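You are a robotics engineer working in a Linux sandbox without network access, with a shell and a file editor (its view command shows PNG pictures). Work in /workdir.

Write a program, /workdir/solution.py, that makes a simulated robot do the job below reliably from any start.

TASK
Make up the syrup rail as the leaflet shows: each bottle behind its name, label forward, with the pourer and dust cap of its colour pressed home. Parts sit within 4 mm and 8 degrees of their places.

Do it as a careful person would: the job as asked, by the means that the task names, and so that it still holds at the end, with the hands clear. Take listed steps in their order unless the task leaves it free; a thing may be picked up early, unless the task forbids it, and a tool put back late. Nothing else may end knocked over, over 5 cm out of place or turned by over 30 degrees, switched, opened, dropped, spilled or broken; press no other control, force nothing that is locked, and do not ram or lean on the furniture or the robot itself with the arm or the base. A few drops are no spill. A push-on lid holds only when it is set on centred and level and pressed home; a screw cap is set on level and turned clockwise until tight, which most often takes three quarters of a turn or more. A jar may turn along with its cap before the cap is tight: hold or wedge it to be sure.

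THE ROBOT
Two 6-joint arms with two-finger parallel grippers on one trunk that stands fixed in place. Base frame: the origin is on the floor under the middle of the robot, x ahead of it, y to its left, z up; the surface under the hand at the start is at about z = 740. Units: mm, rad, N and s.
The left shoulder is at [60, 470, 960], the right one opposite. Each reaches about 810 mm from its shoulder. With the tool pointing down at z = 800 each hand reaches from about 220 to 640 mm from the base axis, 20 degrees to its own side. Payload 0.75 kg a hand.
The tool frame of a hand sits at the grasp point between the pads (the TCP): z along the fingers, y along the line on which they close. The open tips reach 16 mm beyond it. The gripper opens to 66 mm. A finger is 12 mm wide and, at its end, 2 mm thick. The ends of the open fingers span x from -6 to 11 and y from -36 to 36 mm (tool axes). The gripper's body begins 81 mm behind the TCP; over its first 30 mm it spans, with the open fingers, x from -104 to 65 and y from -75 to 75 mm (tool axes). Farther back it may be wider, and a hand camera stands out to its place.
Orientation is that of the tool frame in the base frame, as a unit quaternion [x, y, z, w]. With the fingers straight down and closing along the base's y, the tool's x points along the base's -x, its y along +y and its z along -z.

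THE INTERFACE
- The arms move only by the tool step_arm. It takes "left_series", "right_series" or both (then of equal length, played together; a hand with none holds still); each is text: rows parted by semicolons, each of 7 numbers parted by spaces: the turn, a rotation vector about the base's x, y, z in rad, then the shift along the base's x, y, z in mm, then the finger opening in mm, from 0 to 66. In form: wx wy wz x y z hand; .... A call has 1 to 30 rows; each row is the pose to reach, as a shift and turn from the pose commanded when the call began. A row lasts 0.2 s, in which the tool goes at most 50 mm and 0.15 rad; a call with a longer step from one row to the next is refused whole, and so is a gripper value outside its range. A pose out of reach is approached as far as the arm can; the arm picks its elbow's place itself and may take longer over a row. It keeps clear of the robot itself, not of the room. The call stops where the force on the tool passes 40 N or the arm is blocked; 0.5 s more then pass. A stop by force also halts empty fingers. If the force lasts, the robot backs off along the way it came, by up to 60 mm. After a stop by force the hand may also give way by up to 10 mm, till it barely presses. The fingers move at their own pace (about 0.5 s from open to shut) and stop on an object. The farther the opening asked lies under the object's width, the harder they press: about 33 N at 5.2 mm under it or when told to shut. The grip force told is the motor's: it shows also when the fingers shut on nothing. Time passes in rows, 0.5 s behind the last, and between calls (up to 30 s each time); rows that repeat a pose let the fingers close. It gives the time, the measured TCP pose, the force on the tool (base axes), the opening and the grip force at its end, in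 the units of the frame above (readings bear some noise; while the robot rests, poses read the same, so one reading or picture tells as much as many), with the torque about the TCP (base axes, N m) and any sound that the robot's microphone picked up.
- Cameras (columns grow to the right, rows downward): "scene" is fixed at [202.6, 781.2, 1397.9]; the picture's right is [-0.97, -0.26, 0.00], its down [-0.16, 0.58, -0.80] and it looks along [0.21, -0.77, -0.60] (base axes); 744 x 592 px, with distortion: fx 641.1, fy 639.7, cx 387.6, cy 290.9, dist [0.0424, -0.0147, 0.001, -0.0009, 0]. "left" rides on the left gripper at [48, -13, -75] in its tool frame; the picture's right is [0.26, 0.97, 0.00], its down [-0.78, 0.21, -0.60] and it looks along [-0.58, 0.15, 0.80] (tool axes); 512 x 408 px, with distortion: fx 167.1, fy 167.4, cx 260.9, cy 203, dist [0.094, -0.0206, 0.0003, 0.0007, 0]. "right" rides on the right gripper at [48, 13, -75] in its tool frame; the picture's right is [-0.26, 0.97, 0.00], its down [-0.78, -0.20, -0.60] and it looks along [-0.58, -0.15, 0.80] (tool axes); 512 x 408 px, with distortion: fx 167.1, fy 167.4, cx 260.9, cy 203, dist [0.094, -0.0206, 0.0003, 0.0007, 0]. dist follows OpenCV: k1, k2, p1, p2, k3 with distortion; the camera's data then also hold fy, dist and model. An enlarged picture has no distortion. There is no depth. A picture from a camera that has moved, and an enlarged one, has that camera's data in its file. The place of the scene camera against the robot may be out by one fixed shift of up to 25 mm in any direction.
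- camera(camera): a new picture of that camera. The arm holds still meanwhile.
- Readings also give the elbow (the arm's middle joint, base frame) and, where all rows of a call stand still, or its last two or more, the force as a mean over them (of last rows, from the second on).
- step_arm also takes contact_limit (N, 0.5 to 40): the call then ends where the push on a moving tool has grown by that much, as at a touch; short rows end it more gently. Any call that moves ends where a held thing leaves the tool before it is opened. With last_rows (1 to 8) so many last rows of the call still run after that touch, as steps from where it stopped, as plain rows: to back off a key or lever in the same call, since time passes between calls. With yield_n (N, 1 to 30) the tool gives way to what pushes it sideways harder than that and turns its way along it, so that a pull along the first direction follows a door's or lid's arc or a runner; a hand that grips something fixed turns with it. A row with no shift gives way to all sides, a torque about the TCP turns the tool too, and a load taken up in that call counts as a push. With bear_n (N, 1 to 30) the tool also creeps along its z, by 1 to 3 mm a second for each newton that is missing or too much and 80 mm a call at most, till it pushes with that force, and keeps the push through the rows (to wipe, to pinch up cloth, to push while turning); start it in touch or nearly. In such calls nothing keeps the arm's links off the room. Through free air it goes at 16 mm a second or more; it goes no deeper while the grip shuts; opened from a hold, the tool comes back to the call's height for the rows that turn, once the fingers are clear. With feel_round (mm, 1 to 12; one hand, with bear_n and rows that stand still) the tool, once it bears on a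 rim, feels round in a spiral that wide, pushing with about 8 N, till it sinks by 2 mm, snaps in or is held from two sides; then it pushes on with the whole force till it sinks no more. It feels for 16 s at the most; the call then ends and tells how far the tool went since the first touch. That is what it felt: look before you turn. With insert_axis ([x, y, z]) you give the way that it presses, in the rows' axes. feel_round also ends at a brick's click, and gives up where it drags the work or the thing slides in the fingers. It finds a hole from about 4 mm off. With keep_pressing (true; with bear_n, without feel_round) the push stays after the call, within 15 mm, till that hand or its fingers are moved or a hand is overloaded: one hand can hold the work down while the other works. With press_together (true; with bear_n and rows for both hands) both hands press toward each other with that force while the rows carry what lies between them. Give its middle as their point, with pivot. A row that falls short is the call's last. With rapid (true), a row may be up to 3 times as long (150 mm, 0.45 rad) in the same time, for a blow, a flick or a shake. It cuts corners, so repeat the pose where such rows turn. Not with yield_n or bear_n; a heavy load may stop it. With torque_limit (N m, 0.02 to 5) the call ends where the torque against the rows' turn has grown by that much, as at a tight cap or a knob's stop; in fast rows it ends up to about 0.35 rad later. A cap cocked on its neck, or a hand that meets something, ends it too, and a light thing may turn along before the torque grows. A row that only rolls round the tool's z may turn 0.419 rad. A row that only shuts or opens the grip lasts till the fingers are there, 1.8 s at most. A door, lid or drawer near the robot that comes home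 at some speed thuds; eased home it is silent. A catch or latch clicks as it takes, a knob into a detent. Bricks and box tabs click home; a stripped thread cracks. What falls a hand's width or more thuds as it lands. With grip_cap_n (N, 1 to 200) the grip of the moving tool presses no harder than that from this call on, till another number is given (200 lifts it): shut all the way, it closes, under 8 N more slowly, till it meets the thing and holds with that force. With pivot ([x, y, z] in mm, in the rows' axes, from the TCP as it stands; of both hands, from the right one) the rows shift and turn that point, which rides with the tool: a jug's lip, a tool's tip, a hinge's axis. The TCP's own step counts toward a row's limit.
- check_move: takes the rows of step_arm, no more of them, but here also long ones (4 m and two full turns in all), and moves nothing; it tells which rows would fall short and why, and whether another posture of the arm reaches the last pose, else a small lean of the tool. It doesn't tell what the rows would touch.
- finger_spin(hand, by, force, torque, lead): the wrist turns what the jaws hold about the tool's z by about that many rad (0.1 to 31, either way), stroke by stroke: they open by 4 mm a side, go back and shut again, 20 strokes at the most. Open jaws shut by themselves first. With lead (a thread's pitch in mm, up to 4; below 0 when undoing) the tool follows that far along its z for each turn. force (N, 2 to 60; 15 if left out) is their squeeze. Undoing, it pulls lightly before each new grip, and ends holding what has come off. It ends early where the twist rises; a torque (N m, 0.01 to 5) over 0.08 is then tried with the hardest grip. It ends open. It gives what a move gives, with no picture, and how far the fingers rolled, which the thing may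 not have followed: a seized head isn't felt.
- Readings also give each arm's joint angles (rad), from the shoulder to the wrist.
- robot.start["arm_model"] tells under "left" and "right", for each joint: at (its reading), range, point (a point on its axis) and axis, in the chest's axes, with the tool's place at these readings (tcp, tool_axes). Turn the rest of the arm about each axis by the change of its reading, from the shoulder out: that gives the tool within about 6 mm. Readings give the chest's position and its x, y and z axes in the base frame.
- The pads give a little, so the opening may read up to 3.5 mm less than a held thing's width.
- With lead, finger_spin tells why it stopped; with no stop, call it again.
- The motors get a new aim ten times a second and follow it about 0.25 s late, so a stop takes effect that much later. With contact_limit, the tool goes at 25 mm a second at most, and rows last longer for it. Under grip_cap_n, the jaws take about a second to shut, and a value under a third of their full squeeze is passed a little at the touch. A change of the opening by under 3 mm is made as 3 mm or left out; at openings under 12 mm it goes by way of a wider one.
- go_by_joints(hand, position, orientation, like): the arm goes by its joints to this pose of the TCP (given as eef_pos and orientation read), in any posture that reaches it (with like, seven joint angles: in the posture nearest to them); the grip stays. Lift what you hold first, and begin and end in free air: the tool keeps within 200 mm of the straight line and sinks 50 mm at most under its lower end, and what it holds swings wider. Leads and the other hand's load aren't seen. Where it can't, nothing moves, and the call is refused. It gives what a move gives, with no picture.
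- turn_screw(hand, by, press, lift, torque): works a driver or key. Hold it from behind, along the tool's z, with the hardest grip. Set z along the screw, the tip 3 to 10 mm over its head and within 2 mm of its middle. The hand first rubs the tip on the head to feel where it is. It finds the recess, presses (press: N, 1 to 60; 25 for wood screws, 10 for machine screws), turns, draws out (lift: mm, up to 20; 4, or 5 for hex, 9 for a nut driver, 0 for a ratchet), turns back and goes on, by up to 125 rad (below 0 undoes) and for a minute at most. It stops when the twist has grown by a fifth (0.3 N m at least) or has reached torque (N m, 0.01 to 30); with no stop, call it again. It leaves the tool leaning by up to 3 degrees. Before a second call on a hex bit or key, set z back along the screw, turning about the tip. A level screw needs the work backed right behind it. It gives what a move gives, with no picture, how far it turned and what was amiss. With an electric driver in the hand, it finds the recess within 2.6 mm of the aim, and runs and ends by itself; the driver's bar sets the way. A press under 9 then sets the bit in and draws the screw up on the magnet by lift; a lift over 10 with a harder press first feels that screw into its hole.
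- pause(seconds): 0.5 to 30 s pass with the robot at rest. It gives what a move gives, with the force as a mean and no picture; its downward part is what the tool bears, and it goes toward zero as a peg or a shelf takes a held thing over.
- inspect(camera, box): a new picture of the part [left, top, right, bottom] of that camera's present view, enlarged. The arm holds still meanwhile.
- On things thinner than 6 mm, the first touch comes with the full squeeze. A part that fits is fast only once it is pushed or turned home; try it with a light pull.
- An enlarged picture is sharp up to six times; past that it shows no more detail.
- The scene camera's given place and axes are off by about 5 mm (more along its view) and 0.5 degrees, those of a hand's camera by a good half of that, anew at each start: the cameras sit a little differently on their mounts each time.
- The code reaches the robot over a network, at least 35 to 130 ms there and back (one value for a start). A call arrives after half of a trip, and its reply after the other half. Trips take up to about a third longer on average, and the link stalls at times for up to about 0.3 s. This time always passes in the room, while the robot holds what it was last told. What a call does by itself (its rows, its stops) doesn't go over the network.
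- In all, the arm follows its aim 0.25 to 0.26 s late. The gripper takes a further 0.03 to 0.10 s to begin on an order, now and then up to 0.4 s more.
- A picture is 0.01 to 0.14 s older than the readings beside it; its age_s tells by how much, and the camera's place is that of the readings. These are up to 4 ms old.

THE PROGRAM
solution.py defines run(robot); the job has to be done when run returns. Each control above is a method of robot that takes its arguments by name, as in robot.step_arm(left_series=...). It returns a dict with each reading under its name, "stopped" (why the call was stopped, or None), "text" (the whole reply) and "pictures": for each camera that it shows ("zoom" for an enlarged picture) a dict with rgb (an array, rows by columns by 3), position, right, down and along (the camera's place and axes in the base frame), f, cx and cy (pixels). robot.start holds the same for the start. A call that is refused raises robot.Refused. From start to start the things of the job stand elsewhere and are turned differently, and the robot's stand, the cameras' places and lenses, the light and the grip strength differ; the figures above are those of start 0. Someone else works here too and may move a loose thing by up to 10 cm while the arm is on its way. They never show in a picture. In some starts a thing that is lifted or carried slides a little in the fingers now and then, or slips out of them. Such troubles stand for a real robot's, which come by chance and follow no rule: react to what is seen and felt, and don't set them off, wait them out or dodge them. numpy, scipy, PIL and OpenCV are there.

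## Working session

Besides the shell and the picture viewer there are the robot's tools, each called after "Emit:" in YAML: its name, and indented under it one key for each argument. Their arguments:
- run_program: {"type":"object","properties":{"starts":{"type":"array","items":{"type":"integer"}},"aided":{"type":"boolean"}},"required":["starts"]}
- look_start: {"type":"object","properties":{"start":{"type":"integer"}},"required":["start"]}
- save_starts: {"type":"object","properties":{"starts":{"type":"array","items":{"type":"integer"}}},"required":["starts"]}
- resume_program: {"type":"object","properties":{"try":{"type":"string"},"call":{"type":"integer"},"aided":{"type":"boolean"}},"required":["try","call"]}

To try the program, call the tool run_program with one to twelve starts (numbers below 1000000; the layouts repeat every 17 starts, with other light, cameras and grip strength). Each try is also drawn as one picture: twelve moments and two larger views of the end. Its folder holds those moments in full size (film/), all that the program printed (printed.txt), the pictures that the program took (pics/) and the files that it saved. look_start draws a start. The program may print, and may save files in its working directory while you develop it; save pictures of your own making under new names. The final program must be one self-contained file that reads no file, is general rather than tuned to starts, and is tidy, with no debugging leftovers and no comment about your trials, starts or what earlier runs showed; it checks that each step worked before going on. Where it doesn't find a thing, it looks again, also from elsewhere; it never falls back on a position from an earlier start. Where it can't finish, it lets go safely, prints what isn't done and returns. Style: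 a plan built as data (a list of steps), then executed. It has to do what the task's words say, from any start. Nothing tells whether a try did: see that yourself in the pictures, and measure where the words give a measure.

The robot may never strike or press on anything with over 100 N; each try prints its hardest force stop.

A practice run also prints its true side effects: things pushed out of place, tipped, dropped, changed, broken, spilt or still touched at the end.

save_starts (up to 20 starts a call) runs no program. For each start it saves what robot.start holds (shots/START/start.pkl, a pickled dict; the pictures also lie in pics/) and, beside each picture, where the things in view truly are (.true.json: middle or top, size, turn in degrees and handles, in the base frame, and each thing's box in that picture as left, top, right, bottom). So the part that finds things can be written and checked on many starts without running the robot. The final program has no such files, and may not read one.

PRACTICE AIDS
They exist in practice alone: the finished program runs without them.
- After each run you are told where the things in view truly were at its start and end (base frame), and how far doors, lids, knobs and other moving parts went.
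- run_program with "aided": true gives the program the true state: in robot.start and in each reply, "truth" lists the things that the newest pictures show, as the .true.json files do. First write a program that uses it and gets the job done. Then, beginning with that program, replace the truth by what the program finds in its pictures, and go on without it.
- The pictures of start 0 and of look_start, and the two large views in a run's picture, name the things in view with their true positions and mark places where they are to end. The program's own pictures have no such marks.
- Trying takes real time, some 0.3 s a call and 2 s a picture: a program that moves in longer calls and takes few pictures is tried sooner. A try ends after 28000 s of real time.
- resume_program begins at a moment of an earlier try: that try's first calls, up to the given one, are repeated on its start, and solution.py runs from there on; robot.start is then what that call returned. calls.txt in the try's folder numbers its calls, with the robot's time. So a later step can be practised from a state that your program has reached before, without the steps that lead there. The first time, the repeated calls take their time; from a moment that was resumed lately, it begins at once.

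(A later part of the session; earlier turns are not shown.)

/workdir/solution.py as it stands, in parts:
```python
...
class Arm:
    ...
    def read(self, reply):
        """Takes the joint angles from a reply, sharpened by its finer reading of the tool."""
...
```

```bash
cd /workdir && cat src/h_work.py src/i_run.py
```

```text
# ---------------------------------------------------------------- handling parts

NUDGES = ((0, 0), (0, 0), (2.5, 0), (-2.5, 0), (0, 2.5), (0, -2.5))
ASIDES = ((35, 0), (40, 25), (75, 0), (115, 0))
PUSHES = np.arange(8.0, 36, 3)


class Worker:
    """Takes parts to their places, one hold at a time."""

    def __init__(self, bench):
        self.bench, self.last = bench, None

    def stops(self, part):
        """Where a part may be set down on its way, with the cost of each place."""
        bench, kind = self.bench, part.kind
        spots = FIELD[::3, ::3][bench.top[::3, ::3] > 18 + kind.shape.r.max()] + UP * TABLE
        spots = spots[norm(spots[:, :2]) < 720]
        space = bench.space("left", part)
        room = np.min([space.distance(spots + UP * z) for z in (10, kind.shape.length)], 0) - kind.shape.r.max()
        ends = np.array([part.pose[:2, 3], part.home.pose[:2, 3]])
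        tolls = (norm(spots[:, None, :2] - ends).sum(1) - norm(ends[0] - ends[1])) / 250 + np.maximum(50 - room, 0) / 25
        tolls += np.maximum(70 - on_field(bench.top, spots), 0) / 25
        order = []
        for k in np.argsort(tolls):
            if room[k] > 16 and len(order) < 80 and (norm(spots[order] - spots[k]) > 34).all():
                order.append(k)
        stops = [(place, 1.0) for place in bench.vacant(kind, part)]
        if kind is not POURERS:
            stops += [(kind.standing(spots[k]), tolls[k]) for k in order]
        if kind is POURERS or not part.upright:
            lying = [(kind.lying(spots[k], yaw), 2 + tolls[k])
                     for n, k in enumerate(order) for yaw in HEADINGS[n % 3::3]]
            axis = np.outer(np.linspace(0, kind.shape.length, 5), UP)
            axes = apply(np.array([place.pose for place, _ in lying]), axis)
            spare = np.minimum(space.distance(axes), on_field(bench.top, axes) - 10).min(1) - kind.shape.r.max()
            roomy = np.flatnonzero(spare > 20)
            stops += [lying[k] for k in roomy[::len(roomy) // 160 + 1]]
        return stops

    def itinerary(self, part, direct=False):
        touched = self.bench.stack(part) + [part.home.base] * (part.kind is POURERS)
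        spaces = {hand: self.bench.space(hand, *touched) for hand in HANDS}
        return Itinerary(part, spaces, [] if direct or self.nearly_home(part) else self.stops(part))

    @staticmethod
    def nearly_home(part):
        return part.place is part.home and (part.kind is not BOTTLES or abs(part.twist) < 0.5)

    def choose(self, parts):
        """The itinerary to follow next: that of a part under way, else the first easy one.

        Wells that both arms reach stay free to the last.
        """
        def rank(part):
            if part is self.last:
                return -np.inf
            return -abs(part.home.pose[1, 3]) if part.kind is BOTTLES else self.itinerary(part, True).cost

        ways = []
        for part in sorted(parts, key=rank):
            ways.append(self.itinerary(part))
            if ways[-1].cost < (np.inf if part is self.last else 13):
                break
        return min(ways, key=lambda way: way.cost)

    # ---- measuring from near by

    def blind(self, view, thing, pose, without=()):
        """Where parts that stand before a thing, and those in without, hide it."""
        distance = norm(apply(pose, thing.shape.middle) - view.eye)
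        before = [other for other in self.bench.things(thing, *without) if isinstance(other, Part)]
        if isinstance(thing, Part):
            before = [other for other in before if other is not thing.home.base and other.home.base is not thing
                      and norm(other.middle - view.eye) < distance]
        return view.hidden(before + list(without), 1.5)

    def measure(self, view, thing, spread, search, without=()):
        """Fits a thing that is at rest, also with no search and a wider one as long as it is not found well."""
        blind, fits = self.blind(view, thing, thing.pose, without), []
        sunk = thing.place.sunk if isinstance(thing, Part) else -np.inf
        for reach in (search, 0, 1.5 * search + 5):
            fits.append(Fit(view, thing.shape, thing.pose, spread, thing.colour, reach, blind, sunk))
            if fits[-1].match > 0.9:
                break
        return best_of(fits)

    def resting(self, arm, part, search):
        """Measures anew a part that stands or lies."""
        view = arm.look(part.envelope(4 + search))
        spread = (6, 6, 9 if part.propped else 3) + ((0.015, 0.015, 0.001) if part.upright else (0.08, 0.08, 0.15))
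        fit = self.measure(view, part, spread, search, self.bench.stack(part)[1:])
        note("rest", part.name, round(fit.match, 2), round(fit.seen, 2), (fit.pose[:3, 3] - part.pose[:3, 3]).round(1), fit=fit)
        if fit.match < 0.55 or fit.seen < 0.25:
            part.sure = False
            raise Trouble(f"the {part.name} is not where it was")
        part.pose = fit.pose
        self.label(part, fit)

    def label(self, part, fit):
        """Turns a bottle's pose to its label, where this picture tells that better than the earlier ones."""
        if part.kind is BOTTLES and part.upright:
            amount, yaw, doubt = read_label([fit], part.colour)
            note("label", round(amount), np.degrees([wrap(yaw - heading(part.pose[:3, 0])), doubt, part.doubt]).round(1))
            if amount > 3 and doubt < max(part.doubt, 0.04):
                part.pose = frame(part.pose[:3, 3], swing(UP, part.pose[:3, 2]) @ turn(2, yaw))
                part.doubt = doubt

    def in_hand(self, arm, grip):
        """Measures how a part lies in the fingers, also where it has slid down in them."""
        part, tool = arm.part, arm.tool
        if not grip.holds(arm.gap):
            raise Trouble(f"the {part.name} is no longer held")
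        part.pose = tool @ arm.held
        view = arm.look(np.vstack([part.envelope(8), part.envelope(4) - UP * 14]))
        blind, fits = self.blind(view, part, part.pose), []
        for slid in (0, 5, 10, 15, 20, 25):
            fits.append(Fit(view, part.shape, shifted(part.pose, -UP * slid), (2.5, 1, 2.5, 0.02, 0.15, 0.02),
                            part.colour, 4, blind, axes=tool[:3, :3]))
            if fits[-1].match > 0.75:
                break
        fit = best_of(fits)
        note("held", part.name, round(fit.match, 2), round(fit.seen, 2), apply(inverse(tool) @ fit.pose, UP * grip.height).round(1), np.degrees(rotvec((inverse(part.pose) @ fit.pose)[:3, :3])).round(1), "SLID" * (fit.guess is not fits[0].guess), fit=fit)
        if fit.match > 0.45:
            part.pose = fit.pose
            self.label(part, fit)
            arm.held = inverse(tool) @ part.pose

    def doubt_from(self, arm, tool, place):
        """By how many mm a picture from this pose, taken past the held part, would leave a place in doubt."""
        part, base, mouth = arm.part, place.base, apply(place.pose, UP * place.sink)
        view, part.pose = arm.view(arm.wide, tool), tool @ arm.held
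        points, pixels, normals, looks = view.trace(base.shape, base.pose)
        shown = view.at(~self.blind(view, base, base.pose, [part]), pixels)
        shown &= norm(points - mouth) < (50 if isinstance(base, Part) else 130)
        trust = shown * np.where(np.isin(looks, (BRASS, SHINY)), 0.2, 0.5)
        slopes = view.slopes(points, normals, mouth) * trust[:, None]
        prior = np.diag(np.array([5, 5, 2.5, 0.015, 0.015, 0.015]) ** -2)
        return np.sqrt(np.linalg.inv(slopes.T @ slopes + prior)[:2, :2].trace())

    def vantages(self, arm, place, hover):
        """Two postures at or near hover from which a place is best measured."""
        options = []
        for aside in np.vstack([0 * UP] + [ring(8) * radius - UP * lower for radius, lower in ASIDES]):
            q = solve(arm.hand, shifted(hover, aside))
            if self.bench.free(arm, q, 10 if aside.any() else 0):
                options.append((self.doubt_from(arm, shifted(hover, aside), place) + norm(aside) / 200, aside, q))
        options.sort(key=lambda option: option[0])
        options[1:] = [option for option in options[1:] if norm(option[1] - options[0][1]) > 30]
        note("vantage", *[f"{cost:.1f} {aside.round()}" for cost, aside, _ in options[:2]], "hover", [round(o[0], 1) for o in options if not o[1].any()])
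        return [q for _, _, q in options[:2]]

    def target(self, arm, place, search):
        """Measures the rail, block, bottle or pourer that the held part is to go into; gives the pose in it."""
        part, base = arm.part, place.base
        part.pose = arm.tool @ arm.held
        if isinstance(base, Part):
            view = arm.look(apply(base.pose, UP * (base.shape.length - 19)) + CORNERS * (24, 24, 31))
            fit = self.measure(view, base, (4, 4, 2, 0.01, 0.01, 0.001), search, [part])
        else:
            points = apply(base.pose, base.shape.outline(UP * 1e3)[:, :3])
            view = arm.look(points[norm(points - place.pose[:3, 3]) < 130])
            fit = self.measure(view, base, (5, 5, 2.5, 0.015, 0.015, 0.015), search, [part])
        note("target", base.name, round(fit.match, 2), round(fit.seen, 2), (place.on(fit.pose)[:3, 3] - place.pose[:3, 3]).round(1), fit=fit)
        if fit.seen < 0.06:
            return place.pose
        if fit.match < 0.55:
            base.sure = False
            raise Trouble(f"the {base.name} is not where it was")
        if isinstance(base, Part):
            base.pose = fit.pose
        return place.on(fit.pose)

    # ---- one hold

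    def take(self, arm, part, way):
        """Comes up to a part, looking as it goes, and closes on it."""
        bench, hand = self.bench, arm.hand
        standoff = backed(part.pose @ inverse(way.held), STANDOFF)
        rise = UP * max(940 - standoff[2, 3], 30)
        arm.opening = way.grip.opening
        overlooks = (shifted(standoff, rise), backed(shifted(standoff, rise / 2), 70), backed(standoff, 70))
        overlook = next((pose for pose in overlooks if bench.free(arm, solve(hand, pose))), standoff)
        bench.travel(arm, solve(hand, overlook))
        bench.glance(arm)
        bench.travel(arm, solve(hand, standoff))
        tool = part.pose @ inverse(way.held)
        for search, back, within in ((12, 22, None), (4, 0, 1.0)):
            self.resting(arm, part, search)
            tool = placing(part.pose, way.held, tool, False)
            arm.move(backed(tool, back), within)
        arm.part, arm.held, arm.sounds = part, inverse(arm.tool) @ part.pose, ""
        gap = arm.grip(0)
        note("grip", part.name, hand, way.grip.pitch, gap, (arm.tool[:3, 3] - tool[:3, 3]).round(1))
        if not way.grip.holds(gap):
            self.let_go(arm, way.grip.opening)
            part.sure = False
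            raise Trouble(f"the {part.name} was missed")

    def carry(self, arm, way):
        """Lifts the held part and sets it down at the best place that this hold reaches; gives that place."""
        part, failed = arm.part, []
        arm.load = part.kind.weight
        arm.move(shifted(arm.tool, UP * (part.place.sink + LIFT)))
        while len(failed) < 4:
            self.in_hand(arm, way.grip)
            stop = way.next_stop(arm.held, failed)
            if stop is None:
                break
            place, pose = stop
            note("stop", "home" if place is part.home else place.base.name if place.base else "table", pose[:3, 3].round(), pose[2, 2].round())
            try:
                self.bring(arm, way.grip, place, pose)
                return place
            except Trouble as trouble:
                if not way.grip.holds(arm.gap):
                    raise
                print(f"Trying another place, because {trouble}.")
                note("TROUBLE", trouble)
                failed.append(place)
                with contextlib.suppress(Trouble):
                    arm.move(shifted(arm.tool, UP * 15))
        raise Trouble(f"no place was found for the {part.name}")

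    def bring(self, arm, grip, place, pose):
        """Takes the held part over a place and lets it down into it."""
        bench, part, on_part = self.bench, arm.part, isinstance(place.base, Part)
        keyed = place is part.home and part.kind is BOTTLES
        clear, tool = UP * (place.sink + LIFT), pose @ inverse(arm.held)
        vantages = [] if place.base is None else self.vantages(arm, place, shifted(tool, clear))
        for nudge in NUDGES:
            if vantages:
                bench.travel(arm, vantages.pop(0))
                self.in_hand(arm, grip)
                pose = self.target(arm, place, 8)
                tool = placing(pose, arm.held, tool, keyed)
            if norm(arm.tool[:3, 3] - tool[:3, 3] - clear) > 12:
                bench.travel(arm, solve(arm.hand, shifted(tool, clear)))
            if on_part:
                arm.move(shifted(tool, UP * (place.sink + 7)), 2)
            self.in_hand(arm, grip)
            if on_part:
                pose = self.target(arm, place, 3)
            tool = placing(pose, arm.held, tool, keyed)
            tool = shifted(tool, turn(2, heading(tool[:3, 1]) + np.pi / 2) @ np.r_[nudge, 0])
            arm.move(shifted(tool, UP * (place.sink + (3 if on_part else 5))), 0.7 if place.sink else 2)
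            if self.enter(arm, place, tool):
                if on_part:
                    self.press(arm, tool)
                return
            arm.move(shifted(tool, clear), free=False)
        raise Trouble(f"the {part.name} does not go into its place")

    def enter(self, arm, place, tool):
        """Lowers a held part, first by a little to feel that it enters; tells whether it went down."""
        if place.sink:
            arm.move(shifted(tool, UP * (place.sink - 7)), pace=4, free=False)
            if arm.tool[2, 3] - tool[2, 3] > place.sink - 4:
                arm.bear(shifted(tool, UP * (place.sink - 5)), (3, 5, 5, 5))
            note("enter", (arm.tool[:3, 3] - tool[:3, 3] - UP * place.sink).round(1), arm.force)
            if arm.tool[2, 3] - tool[2, 3] > place.sink - 3.5:
                return False
        arm.move(shifted(tool, -UP * (0 if isinstance(place.base, Part) else 3)), pace=5, free=False)
        note("down", (arm.tool[:3, 3] - tool[:3, 3]).round(1), arm.force)
        return arm.tool[2, 3] - tool[2, 3] < 9

    def press(self, arm, tool):
        """Pushes the held part down with a growing force until it snaps home, and eases off again."""
        for force in PUSHES[:-2] if arm.part.snapped else PUSHES:
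            if "snap" in arm.sounds or arm.stopped or norm(arm.force) > 36:
                break
            arm.bear(shifted(tool, UP * (arm.tool[2, 3] - tool[2, 3] - 0.5)), force + np.array([-2, 0, 0]))
            note("press", round(force), (arm.tool[:3, 3] - tool[:3, 3]).round(1), arm.force, arm.sounds)
        if not arm.stopped:
            arm.bear(arm.tool, force * np.array([0.5, 0.2, 0]))

    def untwist(self, arm):
        """Turns a held bottle in its well till its label faces forward."""
        pose = arm.tool @ arm.held
        turned = frame(pose[:3, 3], turn(2, -arm.part.twist) @ pose[:3, :3])
        arm.move(turned @ inverse(arm.held), 1.5, pace=5, free=False)

    def let_go(self, arm, opening):
        arm.part, arm.load, tool = None, 0.0, arm.tool
        arm.grip(opening)
        arm.move(backed(tool, STANDOFF), free=False)

    def stands(self, bottle):
        """Looks, from in front if need be, whether a bottle stands in its well with its label forward."""
        bench = self.bench
        for side in np.array([0.6, -0.6, 0.9, -0.9]) * np.sign(bottle.pose[1, 3]):
            arm = bottle.doubt > 0.05 and bench.face(bottle.middle, heading(bottle.pose[:3, 0]) + side, 170,
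                                                     bench.stack(bottle) + [bench.rail])
            if arm:
                self.resting(arm, bottle, 8)
        miss = norm(bottle.pose[:3, 3] - bottle.home.pose[:3, 3])
        note("stands", bottle.name, round(miss, 1), round(np.degrees(bottle.twist), 1), round(np.degrees(bottle.doubt), 1))
        bare = bench.stack(bottle) == [bottle]
        return miss < 9 and abs(bottle.twist) < (0.07 if bare else 0.12) and bottle.doubt < 0.1

    def rise(self, arm, part):
        """Measures by how much a pourer or cap stands above its seat; inf where it is not seen on it."""
        home, base, stack = part.home, part.home.base, self.bench.stack(part)
        shoulder = apply(base.pose, ring(8) * 27 + UP * (base.shape.length - 50))
        view = arm.look(np.vstack([part.envelope(6), shoulder]))
        under = self.measure(view, base, (4, 4, 2, 0.01, 0.01, 0.001), 5, stack)
        pose = home.on(under.pose)
        fit = Fit(view, part.shape, pose, (0.5, 0.5, 5, 0.01, 0.01, 0.001), part.colour, 5,
                  view.hidden(stack[1:], 1), home.sunk)
        note("sits", part.name, round(under.match, 2), round(fit.match, 2), (fit.pose[:3, 3] - pose[:3, 3]).round(1), part.snapped, fit=fit, fits=[under])
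        if fit.match < 0.35:
            return np.inf
        part.pose = fit.pose
        return fit.pose[2, 3] - pose[2, 3]

    def sits(self, arm, part):
        """Looks, from in front if need be, whether a pourer or cap that has snapped in sits as low as it should."""
        bench, rise = self.bench, self.rise(arm, part)
        limit = 4 if part.snapped else 1 if part.tries > 3 else -np.inf
        if part.snapped and rise > limit:
            front = heading(part.home.pose[:3, 0]) + 0.6 * np.sign(part.pose[1, 3])
            arm = bench.face(part.middle, front, 130, [part.home.base] + bench.stack(part)) or arm
            rise = self.rise(arm, part)
        if np.isinf(rise):
            self.resting(arm, part, 14)
        return rise < limit

    def leg(self, part, way):
        """Takes a part, sets it right at its home or moves it on, lets go and looks how it stands."""
        arm, place = self.bench.arms[way.hand], part.home
        self.take(arm, part, way)
        if not self.nearly_home(part):
            part.snapped = False
            place = self.carry(arm, way)
        elif part.kind is BOTTLES:
            self.untwist(arm)
        else:
            self.press(arm, arm.tool)
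        part.rest(place, arm.tool @ arm.held)
        part.snapped |= "snap" in arm.sounds
        part.doubt += 0.05
        self.let_go(arm, way.grip.opening)
        if place is part.home and part.kind is not BOTTLES:
            part.seated = self.sits(arm, part)
        else:
            self.resting(arm, part, 8)
            part.seated = place is part.home and self.stands(part)

    def lower(self, arm):
        """Lets a held part down step by step until the hand no longer follows."""
        tool = arm.tool
        for drop in np.arange(6, arm.part.envelope(0)[:, 2].min() - TABLE + 12, 6):
            arm.move(shifted(tool, -UP * drop), pace=5, free=False)
            if tool[2, 3] - arm.tool[2, 3] < drop - 6:
                break

    def recover(self):
        """After a trouble: sets down what a hand still holds, opens the hand and draws it back."""
        for arm in self.bench.arms.values():
            part = arm.part
            if part is not None:
                part.pose, part.sure = arm.tool @ arm.held, False
                with contextlib.suppress(Trouble):
                    if arm.grip(0) > 4:
                        self.lower(arm)
                with contextlib.suppress(Trouble):
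                    self.let_go(arm, min(max(arm.gap, 26) + 16, 66))

    # ---- the steps of the plan

    def seat_all(self, kind):
        """Seats the five parts of a kind."""
        parts = [part for part in self.bench.parts if part.kind is kind]
        while not all(part.seated for part in parts):
            self.bench.locate()
            waiting = [part for part in parts if part.sure and not part.seated and part.tries < 14]
            if not waiting:
                raise Hopeless(f"a {kind.name} could not be found, reached or seated")
            way = self.choose(waiting)
            part = self.last = way.part
            part.tries += 1
            note("LEG", part.name, way.hand, way.grip.pitch, round(way.cost, 1))
            if np.isinf(way.cost):
                part.tries, part.sure = part.tries + 3, False
                raise Trouble(f"no way was found to take the {part.name}")
            self.leg(part, way)

    def review(self):
        """Looks once more at each bottle with what sits on it, and sets right what has not stayed so."""
        bench = self.bench
        bench.locate()
        for bottle in [part for part in bench.parts if part.kind is BOTTLES]:
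            bottle.doubt, bottle.seated = np.pi, False
            bottle.seated = self.stands(bottle)
            for part in bench.stack(bottle)[1:]:
                part.seated = False
                part.seated = self.sits(bench.active, part)
        for kind in (BOTTLES, POURERS, CAPS):
            self.seat_all(kind)

    def clear(self):
        for arm in self.bench.arms.values():
            self.bench.park(arm)

# ---------------------------------------------------------------- the job

PATIENCE = 16


def attempt(worker, step, arguments):
    """Does a step of the plan, and takes it up again after each trouble; tells whether it got done."""
    for _ in range(PATIENCE):
        try:
            step(*arguments)
            return True
        except Hopeless as reason:
            print(f"Giving up: {reason}.")
            break
        except Exception as trouble:
            print(f"Trouble: {trouble}.")
            note("TROUBLE", trouble if isinstance(trouble, Trouble) else "CRASH " + traceback.format_exc())
            worker.recover()
    return False


def run(robot):
    bench = Bench(robot)
    worker = Worker(bench)
    plan = [("find the rail and measure the arms", bench.start, ()),
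            ("stand each bottle behind its name", worker.seat_all, (BOTTLES,)),
            ("press the pourers into the bottles", worker.seat_all, (POURERS,)),
            ("press the dust caps onto the pourers", worker.seat_all, (CAPS,)),
            ("look the rail over", worker.review, ()),
            ("take the hands clear", worker.clear, ())]
    for k, (name, step, arguments) in enumerate(plan):
        if not attempt(worker, step, arguments):
            attempt(worker, worker.clear, ())
            print("Not done:", "; ".join(name for name, _, _ in plan[k:-1]))
            print("Not in place:", ", ".join(part.name for part in bench.parts if not part.seated))
            return
        print("Done:", name)
```

```bash
cd /workdir && python3 - <<'E'
import ast,re,collections
s=open('solution.py').read();t=ast.parse(s)
words=collections.Counter(re.findall(r'[A-Za-z_]\w*',s))
print('once:',[w for w,c in words.items() if c==1 and any(isinstance(n,(ast.FunctionDef,ast.ClassDef)) and n.name==w or isinstance(n,ast.Name) and n.id==w or isinstance(n,ast.Attribute) and n.attr==w and isinstance(n.ctx,ast.Store) or isinstance(n,ast.arg) and n.arg==w for n in ast.walk(t))])
for f in ast.walk(t):
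    if isinstance(f,ast.FunctionDef):
        st={n.id for n in ast.walk(f) if isinstance(n,ast.Name) and isinstance(n.ctx,ast.Store)}|{a.arg for a in f.args.args}
        ld={n.id for n in ast.walk(f) if isinstance(n,ast.Name) and isinstance(n.ctx,ast.Load)}
        u=st-ld-{'_','self'}
        if u: print(f.name,u)
E
grep -n "print(" solution.py; grep -nE "truth|open\(|traceback|\.save|imwrite" solution.py; cp solution.py tmp/solution034.py; md5sum solution.py
```

```text
once: ['super', 'str', 'getattr', 'dict', 'staticmethod']
hulls {'look'}
hulls {'look'}
outline {'eye'}
1908:                print(f"Trying another place, because {trouble}.")
2100:            print(f"Giving up: {reason}.")
2103:            print(f"Trouble: {trouble}.")
2120:            print("Not done:", "; ".join(name for name, _, _ in plan[k:-1]))
2121:            print("Not in place:", ", ".join(part.name for part in bench.parts if not part.seated))
2123:        print("Done:", name)
4e337b86b706a80e8c94364062e966be  solution.py
```

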